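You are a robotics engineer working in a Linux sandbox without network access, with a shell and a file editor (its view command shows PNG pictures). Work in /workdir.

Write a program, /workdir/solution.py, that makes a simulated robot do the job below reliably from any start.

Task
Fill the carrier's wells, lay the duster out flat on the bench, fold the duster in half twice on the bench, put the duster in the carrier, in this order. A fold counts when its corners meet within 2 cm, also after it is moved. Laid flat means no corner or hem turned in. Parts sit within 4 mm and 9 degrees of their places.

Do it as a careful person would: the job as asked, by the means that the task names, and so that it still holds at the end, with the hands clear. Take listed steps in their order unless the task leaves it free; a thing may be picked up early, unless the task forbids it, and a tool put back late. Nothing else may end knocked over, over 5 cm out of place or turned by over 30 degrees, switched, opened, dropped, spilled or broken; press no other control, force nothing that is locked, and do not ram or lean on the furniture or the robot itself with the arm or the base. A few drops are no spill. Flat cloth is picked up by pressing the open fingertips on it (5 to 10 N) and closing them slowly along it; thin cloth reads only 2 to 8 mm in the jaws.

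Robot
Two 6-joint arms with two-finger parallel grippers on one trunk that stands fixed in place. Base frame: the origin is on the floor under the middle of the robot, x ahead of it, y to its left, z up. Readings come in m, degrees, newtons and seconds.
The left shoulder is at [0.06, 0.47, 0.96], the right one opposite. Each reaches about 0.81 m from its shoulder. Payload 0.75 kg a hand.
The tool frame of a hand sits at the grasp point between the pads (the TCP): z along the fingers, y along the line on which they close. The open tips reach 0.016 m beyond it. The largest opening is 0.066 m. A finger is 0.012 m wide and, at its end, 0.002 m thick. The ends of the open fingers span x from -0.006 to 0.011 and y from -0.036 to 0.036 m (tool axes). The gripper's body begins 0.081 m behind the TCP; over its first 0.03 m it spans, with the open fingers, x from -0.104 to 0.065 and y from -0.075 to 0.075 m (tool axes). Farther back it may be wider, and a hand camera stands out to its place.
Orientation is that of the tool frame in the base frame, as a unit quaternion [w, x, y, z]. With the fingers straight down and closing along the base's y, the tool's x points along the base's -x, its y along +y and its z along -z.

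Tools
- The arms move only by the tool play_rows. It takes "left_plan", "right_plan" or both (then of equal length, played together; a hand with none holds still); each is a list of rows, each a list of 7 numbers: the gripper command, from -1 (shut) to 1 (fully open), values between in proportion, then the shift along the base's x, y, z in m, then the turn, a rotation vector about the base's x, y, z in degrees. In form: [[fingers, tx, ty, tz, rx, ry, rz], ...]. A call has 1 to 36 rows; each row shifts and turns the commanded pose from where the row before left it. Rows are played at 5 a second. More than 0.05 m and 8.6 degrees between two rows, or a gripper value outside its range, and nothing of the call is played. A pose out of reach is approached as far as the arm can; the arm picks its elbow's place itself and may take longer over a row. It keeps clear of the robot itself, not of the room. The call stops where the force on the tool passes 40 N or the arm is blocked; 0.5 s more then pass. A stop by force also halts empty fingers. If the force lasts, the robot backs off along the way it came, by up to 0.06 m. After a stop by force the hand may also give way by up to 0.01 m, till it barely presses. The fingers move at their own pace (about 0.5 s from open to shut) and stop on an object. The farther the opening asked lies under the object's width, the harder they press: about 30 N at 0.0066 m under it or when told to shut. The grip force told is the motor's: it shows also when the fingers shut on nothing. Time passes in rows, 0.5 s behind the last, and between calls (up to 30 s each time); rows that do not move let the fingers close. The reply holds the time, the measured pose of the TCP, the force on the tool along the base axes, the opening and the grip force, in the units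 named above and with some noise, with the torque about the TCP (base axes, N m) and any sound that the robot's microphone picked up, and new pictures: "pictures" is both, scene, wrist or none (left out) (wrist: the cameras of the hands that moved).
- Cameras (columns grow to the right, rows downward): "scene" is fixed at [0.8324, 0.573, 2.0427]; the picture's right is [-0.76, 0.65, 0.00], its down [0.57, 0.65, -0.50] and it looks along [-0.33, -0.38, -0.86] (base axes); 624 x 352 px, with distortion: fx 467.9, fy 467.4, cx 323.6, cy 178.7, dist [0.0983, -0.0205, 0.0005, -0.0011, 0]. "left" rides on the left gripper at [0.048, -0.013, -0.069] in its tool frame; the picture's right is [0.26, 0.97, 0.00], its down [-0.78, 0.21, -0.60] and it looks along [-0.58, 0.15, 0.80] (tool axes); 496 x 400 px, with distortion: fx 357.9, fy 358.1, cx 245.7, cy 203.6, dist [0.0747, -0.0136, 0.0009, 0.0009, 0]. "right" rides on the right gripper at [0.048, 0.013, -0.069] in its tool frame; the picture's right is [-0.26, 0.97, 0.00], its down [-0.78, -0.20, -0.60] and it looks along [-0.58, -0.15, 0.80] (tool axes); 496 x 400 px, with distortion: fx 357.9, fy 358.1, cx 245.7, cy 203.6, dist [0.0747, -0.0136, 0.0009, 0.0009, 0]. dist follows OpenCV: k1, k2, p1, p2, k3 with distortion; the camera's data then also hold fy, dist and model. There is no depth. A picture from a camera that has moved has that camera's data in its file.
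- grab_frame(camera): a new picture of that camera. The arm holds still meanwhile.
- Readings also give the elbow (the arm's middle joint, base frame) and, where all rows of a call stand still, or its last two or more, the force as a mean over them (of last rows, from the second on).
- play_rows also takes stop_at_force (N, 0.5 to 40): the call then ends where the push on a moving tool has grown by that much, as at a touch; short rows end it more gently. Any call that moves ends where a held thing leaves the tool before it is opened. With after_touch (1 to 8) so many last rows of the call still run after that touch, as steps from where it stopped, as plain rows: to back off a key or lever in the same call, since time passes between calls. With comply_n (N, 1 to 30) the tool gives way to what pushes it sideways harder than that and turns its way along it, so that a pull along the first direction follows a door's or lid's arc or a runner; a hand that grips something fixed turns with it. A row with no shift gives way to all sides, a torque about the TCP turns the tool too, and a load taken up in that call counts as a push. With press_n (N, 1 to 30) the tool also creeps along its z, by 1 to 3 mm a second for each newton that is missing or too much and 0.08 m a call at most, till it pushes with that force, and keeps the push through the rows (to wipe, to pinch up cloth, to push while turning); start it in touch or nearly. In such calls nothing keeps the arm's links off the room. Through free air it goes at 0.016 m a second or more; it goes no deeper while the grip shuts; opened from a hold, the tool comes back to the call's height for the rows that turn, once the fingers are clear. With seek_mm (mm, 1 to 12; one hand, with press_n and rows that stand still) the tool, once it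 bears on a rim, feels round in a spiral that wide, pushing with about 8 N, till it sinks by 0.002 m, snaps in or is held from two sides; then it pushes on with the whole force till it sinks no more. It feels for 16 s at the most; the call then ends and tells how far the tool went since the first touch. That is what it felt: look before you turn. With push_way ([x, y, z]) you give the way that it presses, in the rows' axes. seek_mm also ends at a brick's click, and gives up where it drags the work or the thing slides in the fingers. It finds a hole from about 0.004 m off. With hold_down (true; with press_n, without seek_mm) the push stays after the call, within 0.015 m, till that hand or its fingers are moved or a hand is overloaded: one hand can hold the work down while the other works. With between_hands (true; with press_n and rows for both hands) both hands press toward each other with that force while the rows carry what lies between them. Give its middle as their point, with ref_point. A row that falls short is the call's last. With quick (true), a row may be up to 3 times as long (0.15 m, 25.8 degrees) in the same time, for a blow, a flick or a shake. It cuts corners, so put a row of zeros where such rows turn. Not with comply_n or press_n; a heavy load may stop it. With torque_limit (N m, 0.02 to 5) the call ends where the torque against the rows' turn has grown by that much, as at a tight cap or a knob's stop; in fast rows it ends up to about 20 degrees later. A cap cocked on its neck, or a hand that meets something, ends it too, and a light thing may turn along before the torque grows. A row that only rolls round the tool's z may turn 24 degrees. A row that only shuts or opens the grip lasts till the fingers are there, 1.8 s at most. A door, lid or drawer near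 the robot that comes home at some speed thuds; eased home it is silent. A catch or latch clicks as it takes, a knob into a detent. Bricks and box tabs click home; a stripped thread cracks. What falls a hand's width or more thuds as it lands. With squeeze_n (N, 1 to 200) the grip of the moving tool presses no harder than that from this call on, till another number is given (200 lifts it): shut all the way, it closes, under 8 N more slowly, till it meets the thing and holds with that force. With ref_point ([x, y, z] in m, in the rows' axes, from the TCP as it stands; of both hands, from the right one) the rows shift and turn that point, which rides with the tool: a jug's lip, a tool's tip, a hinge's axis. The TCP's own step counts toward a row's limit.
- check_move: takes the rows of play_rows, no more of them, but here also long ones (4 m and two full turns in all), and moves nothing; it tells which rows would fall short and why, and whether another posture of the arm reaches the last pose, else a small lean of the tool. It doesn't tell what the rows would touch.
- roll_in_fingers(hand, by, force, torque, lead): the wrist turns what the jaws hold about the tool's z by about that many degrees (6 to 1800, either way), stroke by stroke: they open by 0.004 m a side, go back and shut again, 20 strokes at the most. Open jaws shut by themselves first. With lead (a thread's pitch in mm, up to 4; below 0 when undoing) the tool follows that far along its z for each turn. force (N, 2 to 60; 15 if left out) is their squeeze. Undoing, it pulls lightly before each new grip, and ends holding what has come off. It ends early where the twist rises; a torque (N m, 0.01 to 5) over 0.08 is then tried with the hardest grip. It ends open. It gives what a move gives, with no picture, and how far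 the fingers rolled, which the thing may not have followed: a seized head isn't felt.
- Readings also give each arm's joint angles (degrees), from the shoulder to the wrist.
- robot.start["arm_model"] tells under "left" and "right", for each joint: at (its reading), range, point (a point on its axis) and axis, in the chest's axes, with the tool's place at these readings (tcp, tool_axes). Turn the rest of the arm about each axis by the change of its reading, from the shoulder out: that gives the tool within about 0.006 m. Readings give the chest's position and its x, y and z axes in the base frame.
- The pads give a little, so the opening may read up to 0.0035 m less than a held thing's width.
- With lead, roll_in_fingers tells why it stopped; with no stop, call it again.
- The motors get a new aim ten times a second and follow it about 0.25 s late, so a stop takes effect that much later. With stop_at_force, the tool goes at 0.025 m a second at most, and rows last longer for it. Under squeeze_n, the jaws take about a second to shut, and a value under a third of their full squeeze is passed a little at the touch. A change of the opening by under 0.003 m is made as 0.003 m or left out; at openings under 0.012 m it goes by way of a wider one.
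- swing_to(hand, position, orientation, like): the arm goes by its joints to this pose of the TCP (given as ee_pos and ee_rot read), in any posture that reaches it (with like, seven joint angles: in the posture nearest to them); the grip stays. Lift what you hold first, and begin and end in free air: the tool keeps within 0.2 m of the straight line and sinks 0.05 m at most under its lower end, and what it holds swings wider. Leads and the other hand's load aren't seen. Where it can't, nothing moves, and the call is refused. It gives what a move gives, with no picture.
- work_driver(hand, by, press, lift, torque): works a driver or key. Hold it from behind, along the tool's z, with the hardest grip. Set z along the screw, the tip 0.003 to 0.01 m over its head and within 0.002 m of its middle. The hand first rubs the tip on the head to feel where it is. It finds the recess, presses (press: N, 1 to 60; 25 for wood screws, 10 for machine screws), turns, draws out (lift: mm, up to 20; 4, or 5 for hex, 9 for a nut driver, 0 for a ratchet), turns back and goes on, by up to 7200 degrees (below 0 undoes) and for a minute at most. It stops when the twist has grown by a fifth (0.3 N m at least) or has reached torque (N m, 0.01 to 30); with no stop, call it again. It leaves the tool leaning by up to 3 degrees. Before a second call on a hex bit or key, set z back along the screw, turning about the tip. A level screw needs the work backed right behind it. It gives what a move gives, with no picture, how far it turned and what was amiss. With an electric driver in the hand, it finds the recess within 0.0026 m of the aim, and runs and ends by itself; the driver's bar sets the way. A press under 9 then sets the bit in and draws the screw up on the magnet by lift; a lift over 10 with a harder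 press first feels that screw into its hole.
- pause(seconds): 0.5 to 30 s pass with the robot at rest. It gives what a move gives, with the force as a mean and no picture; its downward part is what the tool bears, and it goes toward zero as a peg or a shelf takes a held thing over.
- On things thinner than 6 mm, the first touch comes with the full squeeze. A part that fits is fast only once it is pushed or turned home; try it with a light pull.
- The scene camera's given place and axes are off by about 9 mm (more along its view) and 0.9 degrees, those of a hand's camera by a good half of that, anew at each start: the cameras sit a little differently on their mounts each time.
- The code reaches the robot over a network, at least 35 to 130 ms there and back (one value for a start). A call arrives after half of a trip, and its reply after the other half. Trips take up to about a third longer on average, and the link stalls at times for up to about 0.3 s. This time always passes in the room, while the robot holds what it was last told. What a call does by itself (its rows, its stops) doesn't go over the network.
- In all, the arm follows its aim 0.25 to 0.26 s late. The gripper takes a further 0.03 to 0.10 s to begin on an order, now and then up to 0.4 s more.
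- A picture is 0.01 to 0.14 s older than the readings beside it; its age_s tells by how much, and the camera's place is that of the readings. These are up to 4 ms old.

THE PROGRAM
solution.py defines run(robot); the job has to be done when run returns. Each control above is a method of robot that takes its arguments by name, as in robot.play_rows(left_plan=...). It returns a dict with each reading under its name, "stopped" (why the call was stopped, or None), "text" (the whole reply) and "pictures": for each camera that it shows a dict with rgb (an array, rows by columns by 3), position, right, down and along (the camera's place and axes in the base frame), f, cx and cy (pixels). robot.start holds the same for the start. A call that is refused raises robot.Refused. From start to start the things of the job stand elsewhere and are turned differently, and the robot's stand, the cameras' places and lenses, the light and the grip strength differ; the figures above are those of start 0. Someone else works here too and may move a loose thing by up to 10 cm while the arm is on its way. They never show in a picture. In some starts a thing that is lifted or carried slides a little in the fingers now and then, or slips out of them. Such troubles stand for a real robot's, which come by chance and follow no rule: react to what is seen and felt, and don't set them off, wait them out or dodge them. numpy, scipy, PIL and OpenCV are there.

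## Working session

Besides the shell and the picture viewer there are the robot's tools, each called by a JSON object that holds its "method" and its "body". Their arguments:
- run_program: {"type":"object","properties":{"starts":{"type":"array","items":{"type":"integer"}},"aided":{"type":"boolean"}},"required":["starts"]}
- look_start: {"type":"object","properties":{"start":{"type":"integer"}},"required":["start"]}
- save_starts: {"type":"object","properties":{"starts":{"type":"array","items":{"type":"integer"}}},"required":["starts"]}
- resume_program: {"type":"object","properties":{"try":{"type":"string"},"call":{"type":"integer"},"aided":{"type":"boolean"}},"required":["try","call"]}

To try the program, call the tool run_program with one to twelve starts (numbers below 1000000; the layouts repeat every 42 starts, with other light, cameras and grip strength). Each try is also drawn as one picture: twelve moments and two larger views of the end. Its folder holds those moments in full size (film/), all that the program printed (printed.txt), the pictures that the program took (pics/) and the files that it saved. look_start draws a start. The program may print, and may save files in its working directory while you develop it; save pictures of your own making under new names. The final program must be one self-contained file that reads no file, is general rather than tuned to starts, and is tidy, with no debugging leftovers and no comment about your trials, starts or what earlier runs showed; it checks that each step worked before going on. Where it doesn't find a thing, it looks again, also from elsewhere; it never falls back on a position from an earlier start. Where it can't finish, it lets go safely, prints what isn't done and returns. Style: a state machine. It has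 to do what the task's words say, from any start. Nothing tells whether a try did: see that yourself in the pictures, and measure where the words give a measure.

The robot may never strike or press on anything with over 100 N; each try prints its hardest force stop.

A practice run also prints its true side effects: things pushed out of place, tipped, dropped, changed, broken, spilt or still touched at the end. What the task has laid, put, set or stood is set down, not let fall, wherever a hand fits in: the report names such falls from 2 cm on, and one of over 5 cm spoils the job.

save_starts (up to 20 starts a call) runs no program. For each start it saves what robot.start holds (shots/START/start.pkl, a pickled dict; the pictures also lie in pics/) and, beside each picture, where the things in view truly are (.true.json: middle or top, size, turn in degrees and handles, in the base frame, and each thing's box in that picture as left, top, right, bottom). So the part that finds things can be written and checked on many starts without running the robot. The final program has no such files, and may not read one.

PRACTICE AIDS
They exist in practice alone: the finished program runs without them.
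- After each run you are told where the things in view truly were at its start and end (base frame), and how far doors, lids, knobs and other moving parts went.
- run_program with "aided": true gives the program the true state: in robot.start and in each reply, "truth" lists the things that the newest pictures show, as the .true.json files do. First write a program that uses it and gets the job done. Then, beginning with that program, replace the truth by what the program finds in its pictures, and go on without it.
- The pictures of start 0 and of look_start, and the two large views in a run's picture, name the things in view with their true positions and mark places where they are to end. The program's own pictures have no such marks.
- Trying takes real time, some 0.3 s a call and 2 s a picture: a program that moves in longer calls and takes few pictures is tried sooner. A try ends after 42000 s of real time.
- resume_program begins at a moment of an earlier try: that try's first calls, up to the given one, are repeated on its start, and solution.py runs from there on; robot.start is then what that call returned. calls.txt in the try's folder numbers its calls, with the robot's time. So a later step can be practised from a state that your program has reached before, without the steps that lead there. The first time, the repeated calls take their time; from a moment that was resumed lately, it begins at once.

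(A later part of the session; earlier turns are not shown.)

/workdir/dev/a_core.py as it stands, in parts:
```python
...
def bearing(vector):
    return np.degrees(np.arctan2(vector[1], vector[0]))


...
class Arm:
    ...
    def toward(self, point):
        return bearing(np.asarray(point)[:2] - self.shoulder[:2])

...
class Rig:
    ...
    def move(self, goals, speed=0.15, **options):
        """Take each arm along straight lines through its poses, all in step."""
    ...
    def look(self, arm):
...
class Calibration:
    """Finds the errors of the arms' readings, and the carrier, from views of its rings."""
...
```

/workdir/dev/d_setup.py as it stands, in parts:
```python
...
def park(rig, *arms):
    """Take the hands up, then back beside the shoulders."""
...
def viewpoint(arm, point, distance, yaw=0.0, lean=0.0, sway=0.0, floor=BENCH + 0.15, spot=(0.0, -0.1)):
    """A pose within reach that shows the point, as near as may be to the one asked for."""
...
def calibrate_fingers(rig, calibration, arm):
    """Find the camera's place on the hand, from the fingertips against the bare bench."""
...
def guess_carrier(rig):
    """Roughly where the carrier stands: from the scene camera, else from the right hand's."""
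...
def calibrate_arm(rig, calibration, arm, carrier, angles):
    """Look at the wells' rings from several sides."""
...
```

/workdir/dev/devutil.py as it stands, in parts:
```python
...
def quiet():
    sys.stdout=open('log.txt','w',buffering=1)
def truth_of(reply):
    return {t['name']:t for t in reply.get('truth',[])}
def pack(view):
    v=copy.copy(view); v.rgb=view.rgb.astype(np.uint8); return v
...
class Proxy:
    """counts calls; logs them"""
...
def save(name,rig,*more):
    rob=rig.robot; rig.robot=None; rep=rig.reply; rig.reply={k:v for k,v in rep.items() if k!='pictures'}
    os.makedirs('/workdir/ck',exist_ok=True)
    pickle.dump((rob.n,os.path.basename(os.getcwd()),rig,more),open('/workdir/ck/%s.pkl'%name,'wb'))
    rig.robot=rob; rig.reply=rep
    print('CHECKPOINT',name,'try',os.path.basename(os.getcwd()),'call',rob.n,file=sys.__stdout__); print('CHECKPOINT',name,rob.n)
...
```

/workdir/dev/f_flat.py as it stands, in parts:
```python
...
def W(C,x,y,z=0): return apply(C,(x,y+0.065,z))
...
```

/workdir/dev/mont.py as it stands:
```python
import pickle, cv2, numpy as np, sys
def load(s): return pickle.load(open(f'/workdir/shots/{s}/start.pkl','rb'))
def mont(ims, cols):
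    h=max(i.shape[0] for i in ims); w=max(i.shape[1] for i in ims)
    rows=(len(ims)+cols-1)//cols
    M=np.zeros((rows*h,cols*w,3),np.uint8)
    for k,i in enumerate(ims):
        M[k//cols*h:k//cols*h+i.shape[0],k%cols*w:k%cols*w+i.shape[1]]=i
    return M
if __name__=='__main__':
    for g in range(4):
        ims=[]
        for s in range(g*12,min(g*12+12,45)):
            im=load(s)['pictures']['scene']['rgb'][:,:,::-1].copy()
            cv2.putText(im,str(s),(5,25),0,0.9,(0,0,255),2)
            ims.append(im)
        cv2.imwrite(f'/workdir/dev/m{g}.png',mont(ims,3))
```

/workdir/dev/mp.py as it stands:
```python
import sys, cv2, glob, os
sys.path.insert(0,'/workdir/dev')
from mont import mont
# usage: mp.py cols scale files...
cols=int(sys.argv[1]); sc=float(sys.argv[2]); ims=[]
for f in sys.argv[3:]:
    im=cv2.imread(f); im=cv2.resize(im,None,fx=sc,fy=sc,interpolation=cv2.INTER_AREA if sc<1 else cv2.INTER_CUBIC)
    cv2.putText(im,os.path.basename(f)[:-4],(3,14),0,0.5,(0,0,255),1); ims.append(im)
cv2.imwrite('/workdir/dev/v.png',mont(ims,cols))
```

```bash
cd /workdir; cat dev/f_flat.py dev/x_cloth.py dev/devutil.py dev/shown.sh
```

```text
from x_cloth import *
SIDE=0.33
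def W(C,x,y,z=0): return apply(C,(x,y+0.065,z))
def take(rig,arm,p,u,name,opening=0.032,inset=0.028,rel=90,keep=False):
    for k in range(3):
        o=close_look(rig,arm,p+0.02*u,bearing(u)+rel,0.066)
        tips=[t for t in o.tips(0.03) if length(t[0]-p)<0.05]
        if not tips: draw(o,name+'x'); raise Setback('tip lost')
        t=min(tips,key=lambda t:length(t[0]-p)); print('tip moved',t[0]-p,'angle %.0f'%t[2],'dir change %.0f'%wrap(bearing(t[1])-bearing(u)))
        p=t[0]; u=t[1] if not keep else unit(u+t[1]); q=p+(inset+0.006*k)*u; w=way(bearing(u)+rel); draw(o,name+str(k),None,[q+w*opening/2,q-w*opening/2],300)
        pinch(rig,arm,q,bearing(w),opening); st(rig,arm,'pinched aim %s'%q)
        arm.inward=wrap(bearing(u)-yaw_of(arm)); arm.anchor=arm.tip
        rig.move({arm:shifted(arm.tool,UP*0.025)},speed=0.08); st(rig,arm,'lifted')
        if arm.width>0.0012: return
    raise Setback('no hold')
def go(rig,plans,speed=0.2):
    """plans: arm -> list of (point, inward bearing)"""
    why=rig.move({a:[aloft(a,p,b-a.inward) for p,b in pl] for a,pl in plans.items()},speed=speed)
    for a in plans:
        if a.width<0.0012: raise Setback('lost')
    if why: print('WHY',why)
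def inward(arm): return yaw_of(arm)+arm.inward
def shake(rig,arms,direction,amp=0.09,n=3):
    v=way(direction)*amp
    steps=[-0.5,0]+[1,0,-1,0]*n+[0.5]
    rig.take(rig.robot.play_rows(quick=True,**{a.side+'_plan':[[-1,*map(float,s*v),0,0,0] for s in steps] for a in arms}))
def lay_path(start,d,H,total):
    """hand path from above the touch-down point"""
    return [start+d*total*f+UP*(0.014+(H-0.014)*h) for f,h in ((0.2,0.78),(0.45,0.5),(0.7,0.22),(0.88,0.05),(1,0))]
def kite(rig,C,p,u,tag):
    L=rig.left; yaw=bearing(C[:3,0])
    take(rig,L,p,u,tag+'t')
    start=W(C,-0.06,0.21); d=way(yaw+58); b=bearing(-d)
    go(rig,{L:[(L.tip+UP*0.15,inward(L)),(W(C,0.0,0.33,0.5),b)]})
    shake(rig,[L],L.toward(L.tip)+90); shake(rig,[L],L.toward(L.tip),0.07,2); corners(rig,'shaken')
    go(rig,{L:[(start+UP*0.47,b)]})
    go(rig,{L:[(q,b) for q in lay_path(start,d,0.44,0.44)]}); corners(rig,'laid'); end=L.tip
    release(rig,L)
    o,c=snap(rig,L,tag,start+d*0.22)
    tips=o.tips(); far=max(tips,key=lambda t:length(t[0]-end)); near=max(tips,key=lambda t:length(t[0]-far[0]))
    print('span',length(far[0]-near[0]),far,near)
    return o,far,near
def two(rig,mid,across,span,bl,br,**k):
    L,R=rig.left,rig.right; h=way(across)*span/2
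    go(rig,{L:[(m+h,bl) for m in mid],R:[(m-h,br) for m in mid]},**k)
def lift2(rig):
    L,R=rig.left,rig.right
    go(rig,{a:[(a.tip+UP*0.1,inward(a))] for a in (L,R)})
def triangle(rig,C,far,near,tag):
    L,R=rig.left,rig.right; yaw=bearing(C[:3,0]); axis=unit(near[0]-far[0])
    take(rig,L,near[0],near[1],tag+'l',keep=True); take(rig,R,far[0],unit(far[1]+axis),tag+'r',keep=True)
    span=length(L.anchor-R.anchor)+0.01; print('span',span); lift2(rig)
    y=0.2+span/2
    two(rig,[W(C,-0.05,y,0.3)],yaw+90,span,yaw-90,yaw+90); shake(rig,[L,R],yaw,0.08,2); corners(rig,'stretched')
    start=W(C,-0.12,y)
    two(rig,[start+UP*0.25]+lay_path(start,way(yaw),0.23,0.25),yaw+90,span,yaw-90,yaw+90); corners(rig,'laid')
    release(rig,L)
    o,c=snap(rig,L,tag,start+way(yaw)*0.1)
    return o
def tauten(rig,most=0.46):
    L,R=rig.left,rig.right; w=unit((L.tip-R.tip)*[1,1,0]); base=None
    while length(L.tip-R.tip)<most:
        before=length(L.tip-R.tip)
        rig.move({L:shifted(L.tool,w*0.014)},speed=0.08)
        pull=(R.force-L.force)@w/2; span=length(L.tip-R.tip)
        print('  span %.3f gain %.3f pull %.1f'%(span,span-before,pull))
        if base is None: base=pull
        if span-before<0.007 or pull-base>3: break
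    return span
def lay(rig,C,span,y,xs,zs,bl,br,speed=0.2):
    yaw=bearing(C[:3,0])
    two(rig,[W(C,x,y+span/2,z) for x,z in zip(xs,zs)],yaw+90,span,yaw+bl,yaw+br,speed=speed)
def hem_pinch(rig,arm,p,a,b,name,opening=0.03,edge=0.007,side=0.018,force=7):
    """corner p; a: into the cloth across the held hem; b: along the held hem"""
    for k in range(3):
        o=close_look(rig,arm,p+0.02*(a+b),0,0)
        t=min(o.tips(0.04),key=lambda t:length(t[0]-p)); print('tip moved',t[0]-p,'angle %.0f'%t[2]); p=t[0]
        q=p+a*(edge+0.003*k+opening/2)+b*side; draw(o,name+str(k),None,[q+a*opening/2,q-a*opening/2],300)
        pinch(rig,arm,q,bearing(a),opening,force); st(rig,arm,'pinched aim %s'%q)
        arm.inward=wrap(bearing(a)-yaw_of(arm)); arm.anchor=arm.tip
        rig.move({arm:shifted(arm.tool,UP*0.015)},speed=0.08); st(rig,arm,'lifted')
        if arm.width>0.0012: return
    raise Setback('no hold')
def square(o,C):
    P=[t[0] for t in o.tips(0.05)]; m=o.middle
    return [max(P,key=lambda p:(p-m)@(C[:3,:3]@np.array([sx,sy,0]))) for sx,sy in ((-1,1),(-1,-1),(1,1),(1,-1))]
def pairs(c):
    return np.round([length(c[i]-c[j]) for i in range(4) for j in range(i)],3)
def variant():
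    k=int(open('/workdir/ck/variant').read()); open('/workdir/ck/variant','w').write(str(k+1)); return k
def tilt(T,axis,deg):
    return holding(turn(axis*np.radians(deg))@T[:3,:3],apply(T,TIP))
G=lambda w:2*w/OPENING-1
def lower_tip(rot,w):
    s=-np.sign(rot[2,1]); return TIP+np.array([0,s*(w/2+0.002),0])
def scoop(rig,arm,p,a,yaw,lean,w,force,depth=0.025,tag=''):
    rot=hand(yaw,lean,bearing(a)); loc=lower_tip(rot,w); s=at_height(p-a*0.015,BENCH)
    T=holding(rot,s,loc); print('reach',arm.reaches(T),arm.stretch(T))
    rig.move({arm:[shifted(T,UP*0.08),shifted(T,UP*0.03)]},grips={arm:G(w)}); rig.move({arm:shifted(T,UP*0.006)},speed=0.06)
    rig.play({arm:[None]*6},press_n=force,push_way=[0,0,-1]); print('down',apply(arm.tool,loc),arm.force)
    n=int((0.015+depth)/0.004)
    rig.take(rig.robot.play_rows(**{arm.side+'_plan':[[G(w),*map(float,a*0.004),0,0,0]]*n},press_n=force,push_way=[0,0,-1])); print('slid',apply(arm.tool,loc),arm.force)
    corners(rig,'slid'); rig.look(arm)
    return rot,apply(arm.tool,loc)
def edge_pinch(rig,arm,p,u,d,force=7,margin=0.008,follow=1.0,lead=0.003,tip=0.0,rise=0.0):
    """p on the hem, u inward; inner finger d inside"""
    w=d+margin; q=at_height(p+u*(d-w/2),BENCH)
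    T=astride(arm,q,bearing(u),0); T=tilt(T,np.cross(u,UP),tip)
    rig.move({arm:[shifted(T,UP*0.08),shifted(T,UP*0.045)]},grips={arm:G(w)})
    rig.move({arm:shifted(T,UP*0.025)},speed=0.08); rig.move({arm:shifted(T,UP*0.008)},speed=0.06)
    rig.play({arm:[None]*6},press_n=force,push_way=[0,0,-1]); print('  down: inner at %.4f z %.4f'%((arm.tip-p)@u+arm.width/2,arm.tip[2]),arm.force)
    ws=np.r_[np.arange(w-0.005,0.006,-0.005),0,0]; ss=-np.diff(np.r_[w,np.maximum(ws,0.004)])/2*follow; ss[0]+=lead
    rig.take(rig.robot.play_rows(**{arm.side+'_plan':[[float(G(x)),*map(float,u*s),0,0,0] for x,s in zip(ws,ss)]},press_n=force,push_way=[0,0,-1])); arm.grip=-1.
    if rig.reply['stopped']: rig.set_grip(arm,0)
    print('  shut: inner at %.4f w %.4f'%((arm.tip-p)@u+arm.width/2,arm.width),arm.force)
    arm.inward=wrap(bearing(u)-yaw_of(arm)); arm.anchor=arm.tip
def shot(rig,arm,name): cv2.imwrite('g%s.png'%name,np.uint8(rig.look(arm).rgb[...,::-1]))
def pat(rig,arm,p,closing,w=0.03,force=5):
    T=astride(arm,at_height(p,BENCH),closing)
    rig.move({arm:shifted(T,UP*0.06)},grips={arm:G(w)}); rig.move({arm:shifted(T,UP*0.011)},speed=0.06)
    rig.play({arm:[None]*6},press_n=force,push_way=[0,0,-1]); print('  pat z %.4f'%arm.tip[2]); rig.move({arm:shifted(T,UP*0.06)})
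def hem(rig,arm,p,u):
    oo=close_look(rig,arm,p,0,0); s=np.arange(-0.03,0.04,0.0005); return p-u*s[np.argmax(oo.depth(p-s[:,None]*u)<0)]
def crease_grip(rig,arm,p,u,lean=45,w=0.04,push=0.016):
    y=arm.toward(p)+wrap(bearing(u)+90-arm.toward(p),180); rot=hand(y,lean,bearing(u)); T=lambda s,z,w:holding(rot,at_height(p+u*s,BENCH+z),lower_tip(rot,w))
    print('stretch',arm.stretch(T(push,0,w)))
    rig.move({arm:[T(-0.015,0.08,w),T(-0.015,0.03,w)]},grips={arm:G(w)}); rig.move({arm:T(-0.015,0.008,w)},speed=0.06)
    rig.play({arm:[None]*6},press_n=3,push_way=[0,0,-1]); z=apply(arm.tool,lower_tip(rot,w))[2]-BENCH; print('  down',z,arm.force)
    rig.move({arm:T(push,z,w)},speed=0.04); print('  slid',(apply(arm.tool,lower_tip(rot,w))-p)@u,apply(arm.tool,lower_tip(rot,w))[2],arm.force); shot(rig,arm,'0')
    ws=np.r_[np.arange(w-0.007,0.006,-0.007),0,0]
    rig.play({arm:[T(push,z+0.001,max(x,0.006)) for x in ws]},{arm:G(ws)}); st(rig,arm,'shut'); return y
from devutil import *
from e_cloth import *
import e_cloth
def st(rig,arm,s):
    print(s,'#%d'%rig.robot.n,'t=%.1f'%rig.reply['time'],'tip',arm.tip,'F',arm.force,'w',arm.width,rig.reply['stopped'],flush=True)
def corners(rig,say=''):
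    d=duster(rig,say); return (np.array(d['own_corners']) if d else None), d
_add=Outline.add
def add(self,view):
    f,seen=self.grid.unwarp(view,view.rgb,self.height)
    if not hasattr(self,'rgb'): self.rgb=np.zeros(self.grid.shape+(3,),np.uint8)
    m=seen&~self.known; self.rgb[m]=np.clip(f[m],0,255)
    return _add(self,view)
Outline.add=add
def draw(o,name,c=None,marks=(),size=480):
    im=np.ascontiguousarray(o.rgb[...,::-1])
    if o.grid.shape[0]>300:
        m=o.grid.cells(o.middle).astype(int); h=int(0.27/o.grid.step); lo=np.maximum(m-h,0); im=im[lo[0]:lo[0]+2*h,lo[1]:lo[1]+2*h]
    else: lo=np.zeros(2)
    k=size/im.shape[0]; im=cv2.resize(im,None,fx=k,fy=k,interpolation=cv2.INTER_CUBIC)
    P=lambda p:tuple(int(v) for v in ((o.grid.cells(p)-lo+0.5)*k)[::-1])
    for p,u,a in o.tips(): cv2.line(im,P(p),P(p+u*0.012),(255,0,0),1); cv2.putText(im,'%d'%a,P(p-u*0.012),0,0.4,(255,0,0),1)
    if c is not None:
        for i,q in enumerate(c): cv2.circle(im,P(q),4,(0,0,255),1); cv2.putText(im,str(i),P(q+0.006),0,0.5,(0,0,255),1)
    for q in marks: cv2.drawMarker(im,P(q),(0,160,0),0,8)
    cv2.imwrite('top_%s.png'%name,im)
def snap(rig,arm,name,p):
    o=survey(rig,arm,np.array(p)); c,d=corners(rig,name+' area %.4f'%o.area); draw(o,name,c); return o,c
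def carry(rig,arm,points,yaw,speed=0.2):
    rig.move({arm:[aloft(arm,np.array(p),yaw) for p in points]},speed=speed); st(rig,arm,'carried')
def both(rig,pl,pr,yl,yr,speed=0.2):
    L,R=rig.left,rig.right
    rig.move({L:[aloft(L,np.array(p),yl) for p in pl],R:[aloft(R,np.array(p),yr) for p in pr]},speed=speed); st(rig,L,'L'); st(rig,R,'R')
def release(rig,*arms,width=0.03):
    rig.play({a:[None]*3 for a in arms},{a:2*width/OPENING-1 for a in arms})
    rig.move({a:clear_of_bench(a) for a in arms})
def draglay(rig,arm,start,end,yaw,L=0.45,speed=0.2):
    start=at_height(start,BENCH); end=at_height(end,BENCH); dd=unit(end-start); D=length(end-start)
    carry(rig,arm,[arm.tip+UP*0.1],yaw_of(arm))
    if arm.width<0.0012: raise Setback('lost')
    carry(rig,arm,[at_height(arm.tip*0.5+start*0.5,BENCH+L*0.85),start+UP*L],yaw); corners(rig,'hanging')
    carry(rig,arm,[start+dd*D*f+UP*(0.03+(L-0.03)*(1-f)) for f in (0.25,0.5,0.75,1)]+[end+UP*0.012],yaw,speed)
def pinch_tip(rig,arm,p,u,name,opening=0.035,inset=0.012):
    o=close_look(rig,arm,p+0.01*u,bearing(u),opening)
    t=min(o.tips(0.025),key=lambda t:length(t[0]-p)); print('tip moved',t[0]-p,t[2])
    p,u=t[:2]; q=p+inset*u; c,d=corners(rig); draw(o,name,c,[q+u*opening/2,q-u*opening/2])
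    pinch(rig,arm,q,bearing(u),opening); st(rig,arm,'pinched aim %s'%q)
def take_tip(rig,arm,p,u,name,opening=0.035,inset=0.03,rel=90):
    for k in range(3):
        o=close_look(rig,arm,p+0.02*u,bearing(u)+rel,0.066)
        t=min(o.tips(0.035),key=lambda t:length(t[0]-p)); print('tip moved',t[0]-p,t[2])
        p,u=t[:2]; q=p+(inset+0.008*k)*u; c,d=corners(rig); w=way(bearing(u)+rel); draw(o,name+str(k),c,[q+w*opening/2,q-w*opening/2])
        pinch(rig,arm,q,bearing(w),opening); st(rig,arm,'pinched aim %s'%q); rig.look(arm)
        rig.move({arm:shifted(arm.tool,UP*0.03)},speed=0.08); st(rig,arm,'lifted')
        if arm.width>0.0012: return
    raise Setback('no hold')
def adopt(rig,robot,n):
    rig.robot=Proxy(robot,n); rig.take(robot.start)
    for a in rig.arms: a.slack=np.zeros(6); a.grip=-1. if a.width<0.01 else 2*a.width/OPENING-1
def sidelook(rig,arm,p,dist=0.4):
    t=arm.toward(p)
    for lean in (55,50,45,40,35,30):
        for d in (dist,dist+0.05,dist+0.1):
            T=arm.aiming(hand(t,lean),p,d,(0,-0.1))
            if arm.reaches(T) and T[2,3]>0.92:
                rig.move({arm:T},speed=0.25,grips={arm:1}); return rig.look(arm)
import sys, pickle, time, os, copy
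from a_core import *
np.set_printoptions(precision=4,suppress=True,linewidth=200)
def quiet():
    sys.stdout=open('log.txt','w',buffering=1)
def truth_of(reply):
    return {t['name']:t for t in reply.get('truth',[])}
def pack(view):
    v=copy.copy(view); v.rgb=view.rgb.astype(np.uint8); return v
def unpack(v):
    v.rgb=v.rgb.astype(np.float32); return v
class Proxy:
    """counts calls; logs them"""
    def __init__(self,robot,n=0):
        self._r=robot; self.n=n; self.start=robot.start; self.Refused=robot.Refused; self.last=None; self.verbose=False
    def __getattr__(self,name):
        if name.startswith('_'): raise AttributeError(name)
        f=getattr(self._r,name)
        def g(**k):
            self.n+=1
            r=f(**k); self.last=r
            if self.verbose or r.get('stopped'): print('   #%d'%self.n,name,'t=%.1f'%r.get('time',0),'stopped:',r.get('stopped'))
            if 'out of reach' in r.get('text',''): print('   #%d'%self.n,[l for l in r['text'].split('\n') if 'out of reach' in l])
            return r
        return g
def save(name,rig,*more):
    rob=rig.robot; rig.robot=None; rep=rig.reply; rig.reply={k:v for k,v in rep.items() if k!='pictures'}
    os.makedirs('/workdir/ck',exist_ok=True)
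    pickle.dump((rob.n,os.path.basename(os.getcwd()),rig,more),open('/workdir/ck/%s.pkl'%name,'wb'))
    rig.robot=rob; rig.reply=rep
    print('CHECKPOINT',name,'try',os.path.basename(os.getcwd()),'call',rob.n,file=sys.__stdout__); print('CHECKPOINT',name,rob.n)
def load(name,robot):
    n,_,rig,more=pickle.load(open('/workdir/ck/%s.pkl'%name,'rb'))
    rig.robot=Proxy(robot,n)
    return (rig,)+more
def duster(rig,say=''):
    r=rig.robot.grab_frame(camera='scene'); d=truth_of(r).get('duster')
    if d: print(say,'#%d'%rig.robot.n,'open',d['lies_open'],'top',d['top_z'],'own',d['own_corners'],{k:v for k,v in d.items() if k not in('name','centre','corners','top_z','own_corners','lies_open','box')})
    return d
#!/bin/bash
# usage: shown.sh n cols scale globs...   (the n newest runs)
cd /workdir; n=$1; c=$2; s=$3; shift 3; f=""
for d in $(ls -dtr runs/*_start* | tail -$n); do echo "== $d"; cut -c1-${W:-200} $d/log.txt | grep -E "${P:-.}" | tail -${N:-40}
for g in "$@"; do case $g in last:*) IFS=: read _ k p <<<"$g"; f="$f $(ls $d/pics/*$p.png 2>/dev/null | tail -$k)";; first:*) IFS=: read _ j k p <<<"$g"; f="$f $(ls $d/pics/*$p.png 2>/dev/null | tail -n +$j | head -$k)";; *) f="$f $(ls $d/$g 2>/dev/null)";; esac; done; done
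if [ -n "${f// /}" ]; then python3 dev/mp.py $c $s $f; else python3 -c "import cv2,numpy as np; cv2.imwrite('/workdir/dev/v.png',np.zeros((8,8,3),np.uint8))"; fi
```

```bash
cd /workdir; for r in 038_start1 027_start1 036_start1 056_start1 057_start1; do echo "=== $r"; cat runs/$r/solution.py; done; ls runs | tr '\n' ' '; ls shots | tr '\n' ' '
```

```text
=== 038_start1
import sys; sys.path.insert(0,'/workdir/dev')
from f_flat import *
def run(robot):
    quiet(); S=os.getcwd().split('start')[-1]
    rig=Rig(Proxy(robot)); L=rig.left; R=rig.right; cal=Calibration(rig)
    park(rig,L,R); g=guess_carrier(rig)
    for arm,angles in ((R,RIGHT_ANGLES),(L,LEFT_ANGLES)):
        calibrate_fingers(rig,cal,arm); calibrate_arm(rig,cal,arm,g,angles); park(rig,arm)
    save('cal_'+S,rig,cal); C=cal.carrier
    for arm,p,y,lean in ((R,W(C,-0.08,0.21),45,0),(R,W(C,0.05,0.2),50,30),(L,W(C,-0.08,0.52),-45,0),(L,W(C,0.25,0.5),-20,20)):
        out=[]
        for t in (-3,3):
            rot=turn(way(y)*np.radians(t))@hand(y,lean); T=holding(rot,at_height(p,BENCH))
            if t==-3: why=rig.move({arm:[shifted(T,UP*0.12),shifted(T,UP*0.04)]},grips={arm:1})
            else: why=rig.move({arm:shifted(T,UP*0.04)})
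            if why or rig.move({arm:shifted(T,UP*0.02)},speed=0.08) or rig.move({arm:shifted(T,UP*0.008)},speed=0.06): break
            before=arm.tip
            rig.play({arm:[None]*8},press_n=7,push_way=[0,0,-1]); out.append((arm.tip[2],arm.tool[2,1]))
        else:
            (z0,s0),(z1,s1)=out; lo0=z0-abs(s0)*0.034; lo1=z1-abs(s1)*0.034
            print(arm.side,lean,'tilt error %.2f'%np.degrees((lo1-lo0)/0.068),'z error %.4f'%((lo0+lo1)/2-BENCH),'before',before[:2]-p[:2],'after',arm.tip[:2]-p[:2])
        rig.move({arm:clear_of_bench(arm)})
        if lean: park(rig,arm)
=== 027_start1
import sys; sys.path.insert(0,'/workdir/dev')
from f_flat import *
def run(robot):
    quiet()
    rig,cal=load('two_1',robot); L=rig.left; R=rig.right; C=cal.carrier; yaw=bearing(C[:3,0])
    lift2(rig)
    two(rig,[W(C,-0.02,0.32,0.37)],yaw+90,0.2,yaw-110,yaw+110)
    span=tauten(rig)-0.004; corners(rig,'hang')
    lay(rig,C,span,0.2,[-0.19,-0.19],[0.36,0.27],-110,110); corners(rig,'over edge')
    lay(rig,C,span,0.2,[-0.08,0.03,0.12,0.18],[0.26,0.19,0.09,0.02],-125,125); corners(rig,'laid'); st(rig,L,'L'); st(rig,R,'R')
    release(rig,L,R); park(rig,R)
    o,c=snap(rig,L,'1',W(C,0.05,0.35)); save('lay1_1',rig,cal,o)
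=== 036_start1
import sys; sys.path.insert(0,'/workdir/dev')
from f_flat import *
def run(robot):
    quiet()
    rig,cal,o=load('lay1_1',robot); L=rig.left; R=rig.right; C=cal.carrier; yaw=bearing(C[:3,0])
    print('span',L.span,L.wrist)
    nl,nr,fl,fr=square(o,C)
    take(rig,R,nr,unit(fl-nr),'r'); take(rig,L,nl,unit(fr-nl),'l'); corners(rig,'held'); print('anchors',length(L.anchor-R.anchor))
    lay(rig,C,0.25,0.21,[-0.08,-0.05],[0.15,0.36],-70,70)
    span=tauten(rig)-0.004; save('hang_1',rig,cal,span)
    lay(rig,C,span,0.21,[-0.19,-0.19],[0.36,0.28],-90,90); corners(rig,'over edge')
    lay(rig,C,span,0.21,[-0.08,0.03,0.11],[0.27,0.22,0.16],-90,90); corners(rig,'half'); st(rig,L,'L'); st(rig,R,'R')
    lay(rig,C,span,0.21,[0.09,0.02],[0.13,0.11],-70,70); corners(rig,'back'); rig.look(L); rig.look(R)
    lay(rig,C,span,0.21,[-0.04],[0.06],-55,55); corners(rig,'back'); rig.look(L); rig.look(R)
    lay(rig,C,span,0.21,[-0.07],[0.018],-50,50,speed=0.1); corners(rig,'down'); rig.look(L); rig.look(R); st(rig,L,'L'); st(rig,R,'R')
    release(rig,L,R); park(rig,R)
    o,c=snap(rig,L,'1',W(C,0.0,0.35)); print(c[0]-c[3],c[1]-c[2]); save('fold1b_1',rig,cal,o)
=== 056_start1
import sys; sys.path.insert(0,'/workdir/dev')
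from f_flat import *
def run(robot):
    quiet()
    rig,cal,o=load('fold1b_1',robot); L=rig.left; R=rig.right; C=cal.carrier; yaw=bearing(C[:3,0])
    nl,nr,fl,fr=square(o,C); b=unit(nl+fl-nr-fr); a=np.cross(b,UP); ya=bearing(a)
    d,f=0.028,0.42
    p=hem(rig,L,nl+(fl-nl)*0.5,-b); edge_pinch(rig,L,p,-b,d,tip=4); T=L.tool
    rig.move({L:[shifted(T,UP*0.02+b*0.02),shifted(T,UP*0.012+b*0.09)]},speed=0.08); rig.set_grip(L,0.03); rig.move({L:clear_of_bench(L)})
    o,c=snap(rig,L,'1',o.middle+b*0.06); nl,nr,fl,fr=square(o,C)
    for p,u in ((nr,unit(a+b)),(nl,unit(a-b))):
        pat(rig,L,p+u*0.022,bearing(u)); corners(rig,'patted')
    save('strip_1',rig,cal,o)
    p=hem(rig,L,nr+(fr-nr)*f,b); e=nl+(fl-nl)*f
    edge_pinch(rig,L,p,b,d,tip=4); y=yaw_of(L); print(L.stretch(L.tool),L.tool[:3,2])
    S=length(p-e); b=unit(p-e)
    P=lambda s,z,lean:holding(hand(y,lean,bearing(-b)),e+b*s+UP*z)
    rig.move({L:[P(S-d+0.01,0.025,0),P(S+0.06,0.05,-12)]},speed=0.08); st(rig,L,'dragged'); corners(rig); shot(rig,L,'a'); e=e+b*0.08
    H=0.08
    rig.move({L:[P(S-0.05,0.06,-35),P(S-0.09,H,-50),P(S-0.17,H,-45)]},speed=0.1); corners(rig,'rolled'); shot(rig,L,'b')
    rig.move({L:[P(0.08,H*0.8,-35),P(0.035,0.045,-30)]},speed=0.1); c,_=corners(rig,'over'); shot(rig,L,'c')
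    s=((c[0]+c[3])/2-[0.003,0.006,0]-e)@b; print('lower end',s)
    T=P(s+0.008,0.018,-30); print(L.stretch(T)); rig.move({L:T},speed=0.08); corners(rig,'down'); st(rig,L,'down')
    rig.set_grip(L,0.02); corners(rig,'open'); shot(rig,L,'d')
    rig.move({L:[P(s-0.02,0.04,-30),P(s-0.02,0.1,-10)]},speed=0.08); c,_=corners(rig,'away'); print(pairs(c))
    pat(rig,L,c[3]+unit(a+b)*0.022,bearing(a+b))
    o,c=snap(rig,L,'2',e+b*0.08); print(pairs(c)); park(rig,L); save('packet_1',rig,cal,o)
=== 057_start1
import sys; sys.path.insert(0,'/workdir/dev')
from f_flat import *
def run(robot):
    quiet(); v=variant()
    rig,cal,o=load('packet_1',robot); L=rig.left; R=rig.right; C=cal.carrier; yaw=bearing(C[:3,0])
    nl,nr,fl,fr=square(o,C); a=unit(fr-nr); b=np.cross(UP,a)
    f,H=((0.5,0.09),(0.4,0.21))[v]
    p=hem(rig,R,nr+(fr-nr)*f,b); y=crease_grip(rig,R,p,b,48); y+=yaw-bearing(a); x=(f-0.5)*0.165
    P=lambda yy,z,lean:holding(hand(y,lean,yaw+90),W(C,x,yy,z))
    rig.move({R:shifted(R.tool,UP*0.04-b*0.04)},speed=0.08); st(rig,R,'lifted'); corners(rig); shot(rig,R,'a')
    rig.move({R:[P(0.2,H,48),P(0.04 if v else 0.0,H,40)]},speed=0.1); corners(rig,'over'); shot(rig,R,'b')
    e=-0.085+0.012
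    rig.move({R:[P(e+0.03,0.06,25),P(e+0.005,0.035,12),P(e,0.018,10)]},speed=0.08); corners(rig,'down'); st(rig,R,'down')
    rig.set_grip(R,0.03); shot(rig,R,'d'); rig.move({R:P(e-0.01,0.15,5)},speed=0.1)
    o,c=snap(rig,R,'2',W(C,0,0)); print(pairs(c))
002_start1 005_start1 006_start1 006_start17 006_start2 006_start8 007_start34 008_start1 008_start34 008_start8 009_start8 010_start1 011_start1 012_start1 013_start1 014_start1 015_start1 016_start1 017_start1 018_start1 019_start1 020_start1 021_start1 022_start1 023_start1 024_start1 025_start1 026_start1 027_start1 028_start1 029_start1 030_start1 031_start1 032_start1 033_start1 034_start1 035_start1 036_start1 037_start1 038_start0 038_start1 038_start34 039_start1 040_start1 041_start1 042_start1 043_start1 044_start1 045_start1 046_start1 047_start1 048_start1 049_start1 050_start1 051_start1 052_start1 053_start1 054_start1 055_start1 056_start1 057_start1 058_start1 0 1 10 11 12 13 14 15 16 17 18 19 2 20 21 22 23 24 25 26 27 28 29 3 30 31 32 33 34 35 36 37 38 39 4 40 41 42 43 44 5 6 7 8 84 9 
```

View /workdir/start0/pics/000_scene.png

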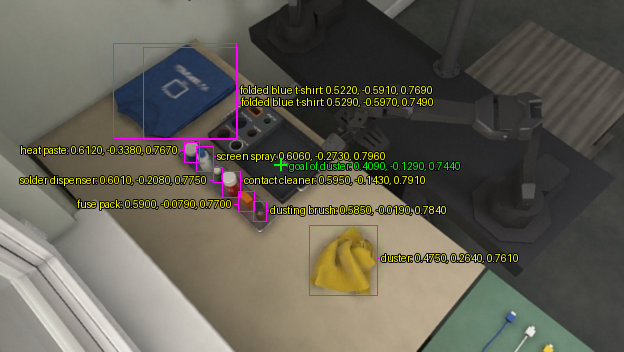

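```bash
cd /workdir; python3 - <<'E'
import json,glob
t=json.load(open(glob.glob('shots/0/pics/*scene*.true.json')[0]))
t=t if isinstance(t,list) else t.get('things',t)
for x in t: print(json.dumps(x)[:420])
E
cat dev/mp.py dev/crop.py; cat runs/008_start1/solution.py | head -60
```

```text
{"name": "screen spray", "centre": [0.606, -0.273, 0.796], "size": [0.035, 0.035, 0.105], "yaw": -85.0, "tilt": 0, "foot_top_z": [0.744, 0.849], "box": [196, 146, 213, 171]}
{"name": "contact cleaner", "centre": [0.595, -0.143, 0.791], "size": [0.041, 0.041, 0.095], "yaw": -85.0, "tilt": 0, "foot_top_z": [0.744, 0.839], "box": [222, 171, 240, 197]}
{"name": "dusting brush", "centre": [0.585, -0.019, 0.784], "size": [0.029, 0.029, 0.08], "yaw": -85.0, "tilt": 0, "foot_top_z": [0.744, 0.824], "box": [253, 201, 266, 221]}
{"name": "heat paste", "centre": [0.612, -0.338, 0.767], "size": [0.048, 0.048, 0.046], "yaw": -85.0, "tilt": 0, "foot_top_z": [0.744, 0.79], "box": [184, 142, 199, 162]}
{"name": "solder dispenser", "centre": [0.601, -0.208, 0.775], "size": [0.023, 0.023, 0.062], "yaw": -85.0, "tilt": 0, "foot_top_z": [0.744, 0.806], "box": [213, 167, 222, 182]}
{"name": "fuse pack", "centre": [0.59, -0.079, 0.77], "size": [0.042, 0.022, 0.052], "yaw": -85.0, "tilt": 0, "foot_top_z": [0.744, 0.796], "box": [238, 191, 254, 211]}
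{"name": "duster", "centre": [0.475, 0.264, 0.761], "corners": [[0.609, 0.233, 0.741], [0.502, 0.373, 0.742], [0.395, 0.253, 0.744], [0.4, 0.195, 0.761]], "top_z": 0.809, "own_corners": [[0.448, 0.268, 0.741], [0.4, 0.195, 0.761], [0.602, 0.248, 0.741], [0.502, 0.373, 0.742]], "lies_open": 0.24, "box": [309, 225, 377, 295]}
{"name": "bench", "top": [0.594, -0.098, 0.74], "size": [1.31, 0.675], "yaw": -85.0}
{"name": "carrier", "top": [0.409, -0.129, 0.744], "size": [0.22, 0.216], "yaw": -85.0}
{"name": "folded blue t-shirt", "centre": [0.522, -0.591, 0.769], "size": [0.286, 0.372, 0.02], "yaw": -84.0, "tilt": 0, "foot_top_z": [0.76, 0.779], "box": [113, 43, 236, 138]}
{"name": "folded blue t-shirt", "centre": [0.529, -0.597, 0.749], "size": [0.286, 0.372, 0.02], "yaw": -87.0, "tilt": 0, "foot_top_z": [0.736, 0.762], "box": [143, 47, 237, 139]}
import sys, cv2, glob, os
sys.path.insert(0,'/workdir/dev')
from mont import mont
# usage: mp.py cols scale files...
cols=int(sys.argv[1]); sc=float(sys.argv[2]); ims=[]
for f in sys.argv[3:]:
    im=cv2.imread(f); im=cv2.resize(im,None,fx=sc,fy=sc,interpolation=cv2.INTER_AREA if sc<1 else cv2.INTER_CUBIC)
    cv2.putText(im,os.path.basename(f)[:-4],(3,14),0,0.5,(0,0,255),1); ims.append(im)
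cv2.imwrite('/workdir/dev/v.png',mont(ims,cols))
import cv2,sys,numpy as np
sys.path.insert(0,'/workdir/dev')
from mont import mont
cols=int(sys.argv[1]); x0,x1,y0,y1=map(int,sys.argv[2].split(',')); sc=float(sys.argv[3]); ims=[]
for f in sys.argv[4:]:
    im=cv2.resize(cv2.imread(f)[y0:y1,x0:x1],None,fx=sc,fy=sc,interpolation=cv2.INTER_CUBIC if sc>1 else cv2.INTER_AREA); cv2.putText(im,f.split('/')[-1][:-4],(3,14),0,0.45,(0,0,255),1); ims.append(im)
cv2.imwrite('/workdir/dev/v.png',mont(ims,cols))
import sys; sys.path.insert(0,'/workdir/dev')
from devutil import *
from d_setup import *
def run(robot):
    quiet()
    rig=Rig(robot); cal=Calibration(rig); T=truth_of(robot.start); R,L=rig.right,rig.left
    park(rig,R,L)
    C=guess_carrier(rig)
    calibrate_fingers(rig,cal,R)
    calibrate_arm(rig,cal,R,C,RIGHT_ANGLES)
    ya=T['carrier']['yaw']+90; CT=pose(spin(ya),at_height(np.array(T['carrier']['top'])-spin(ya)@COMPARTMENT,BENCH))
    print('carrier err',gap(CT,cal.carrier),[ (a.side,len(cal.sightings)) for a in (R,)],rig.reply['time'])
    V=[]
    for dy in (-0.15,0.0,0.15):
        rig.move({R:viewpoint(R,apply(cal.carrier,(0.2,dy,0.03)),0.36,yaw=-R.toward(apply(cal.carrier,(0.2,dy,0.03)))*0.7,lean=-5)}); V.append(('survey',pack(rig.look(R))))
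    for n in WELLS:
        p=np.array(T[n]['centre'])
        g=viewpoint(R,p,0.2,yaw=-R.toward(p)*0.7,lean=0,floor=BENCH+0.135); rig.move({R:g}); e0=gap(R.tool,g); rig.settle({R:g},0.0007); print(n,e0,gap(R.tool,g),rig.reply['time']); V.append((n,pack(rig.look(R))))
    park(rig,R)
    calibrate_fingers(rig,cal,L)
    calibrate_arm(rig,cal,L,C,LEFT_ANGLES)
    print(len(cal.sightings),np.abs(cal.misfit).max(),rig.reply['time'])
    for a in (R,L): print(np.degrees(a.errors[:6]).round(2),a.errors[6:9]*1e3,np.degrees(a.errors[9:12]).round(2),a.errors[12:15]*1e3,a.errors[15:])
    oc=np.array(T['duster']['own_corners'])
    for i,yaw,d in((2,0,0.2),(3,40,0.2),(3,-40,0.25),(1,0,0.25)):
        rig.move({L:viewpoint(L,oc[i],d,yaw=yaw,floor=BENCH+0.11)},speed=0.2); V.append(('c%d'%i,pack(rig.look(L))))
    S=[(a.side,pack(v),c,w) for a,v,c,w in cal.sightings]
    pickle.dump((T,V,cal.carrier,S,{a.side:v for a,v in cal.fingertips.items()},robot.start),open('log.pkl','wb'))
```

```bash
cd /workdir; cat > solution.py <<'E'
import sys; sys.path.insert(0,'/workdir/dev')
from f_flat import *
def run(robot):
    quiet(); S=os.getcwd().split('start')[-1]
    rig=Rig(Proxy(robot)); L=rig.left; R=rig.right; cal=Calibration(rig); T=truth_of(robot.start)
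    park(rig,L,R); g=guess_carrier(rig)
    for arm,angles in ((L,LEFT_ANGLES),(R,RIGHT_ANGLES))[::-1]:
        calibrate_fingers(rig,cal,arm); calibrate_arm(rig,cal,arm,g,angles); park(rig,arm)
    T.update(truth_of(rig.robot.grab_frame(camera='scene')))
    save('cal_'+S,rig,cal); C=cal.carrier; yaw=bearing(C[:3,0])
    V=[]
    for dy in (-0.16,0.04):
        p=W(C,0.2,dy,0.03)
        rig.move({R:viewpoint(R,p,0.36,yaw=yaw-R.toward(p),lean=0)},speed=0.25); V.append(('survey',pack(rig.look(R))))
    for n in WELLS:
        p=np.array(T[n]['centre'])
        g=viewpoint(R,p,0.21,yaw=yaw-R.toward(p),lean=10,floor=BENCH+0.135,spot=(0,-0.15)); rig.move({R:g}); V.append((n,pack(rig.look(R))))
    pickle.dump((T,V,C),open('log.pkl','wb'))
E
```

```text
(no output)
```

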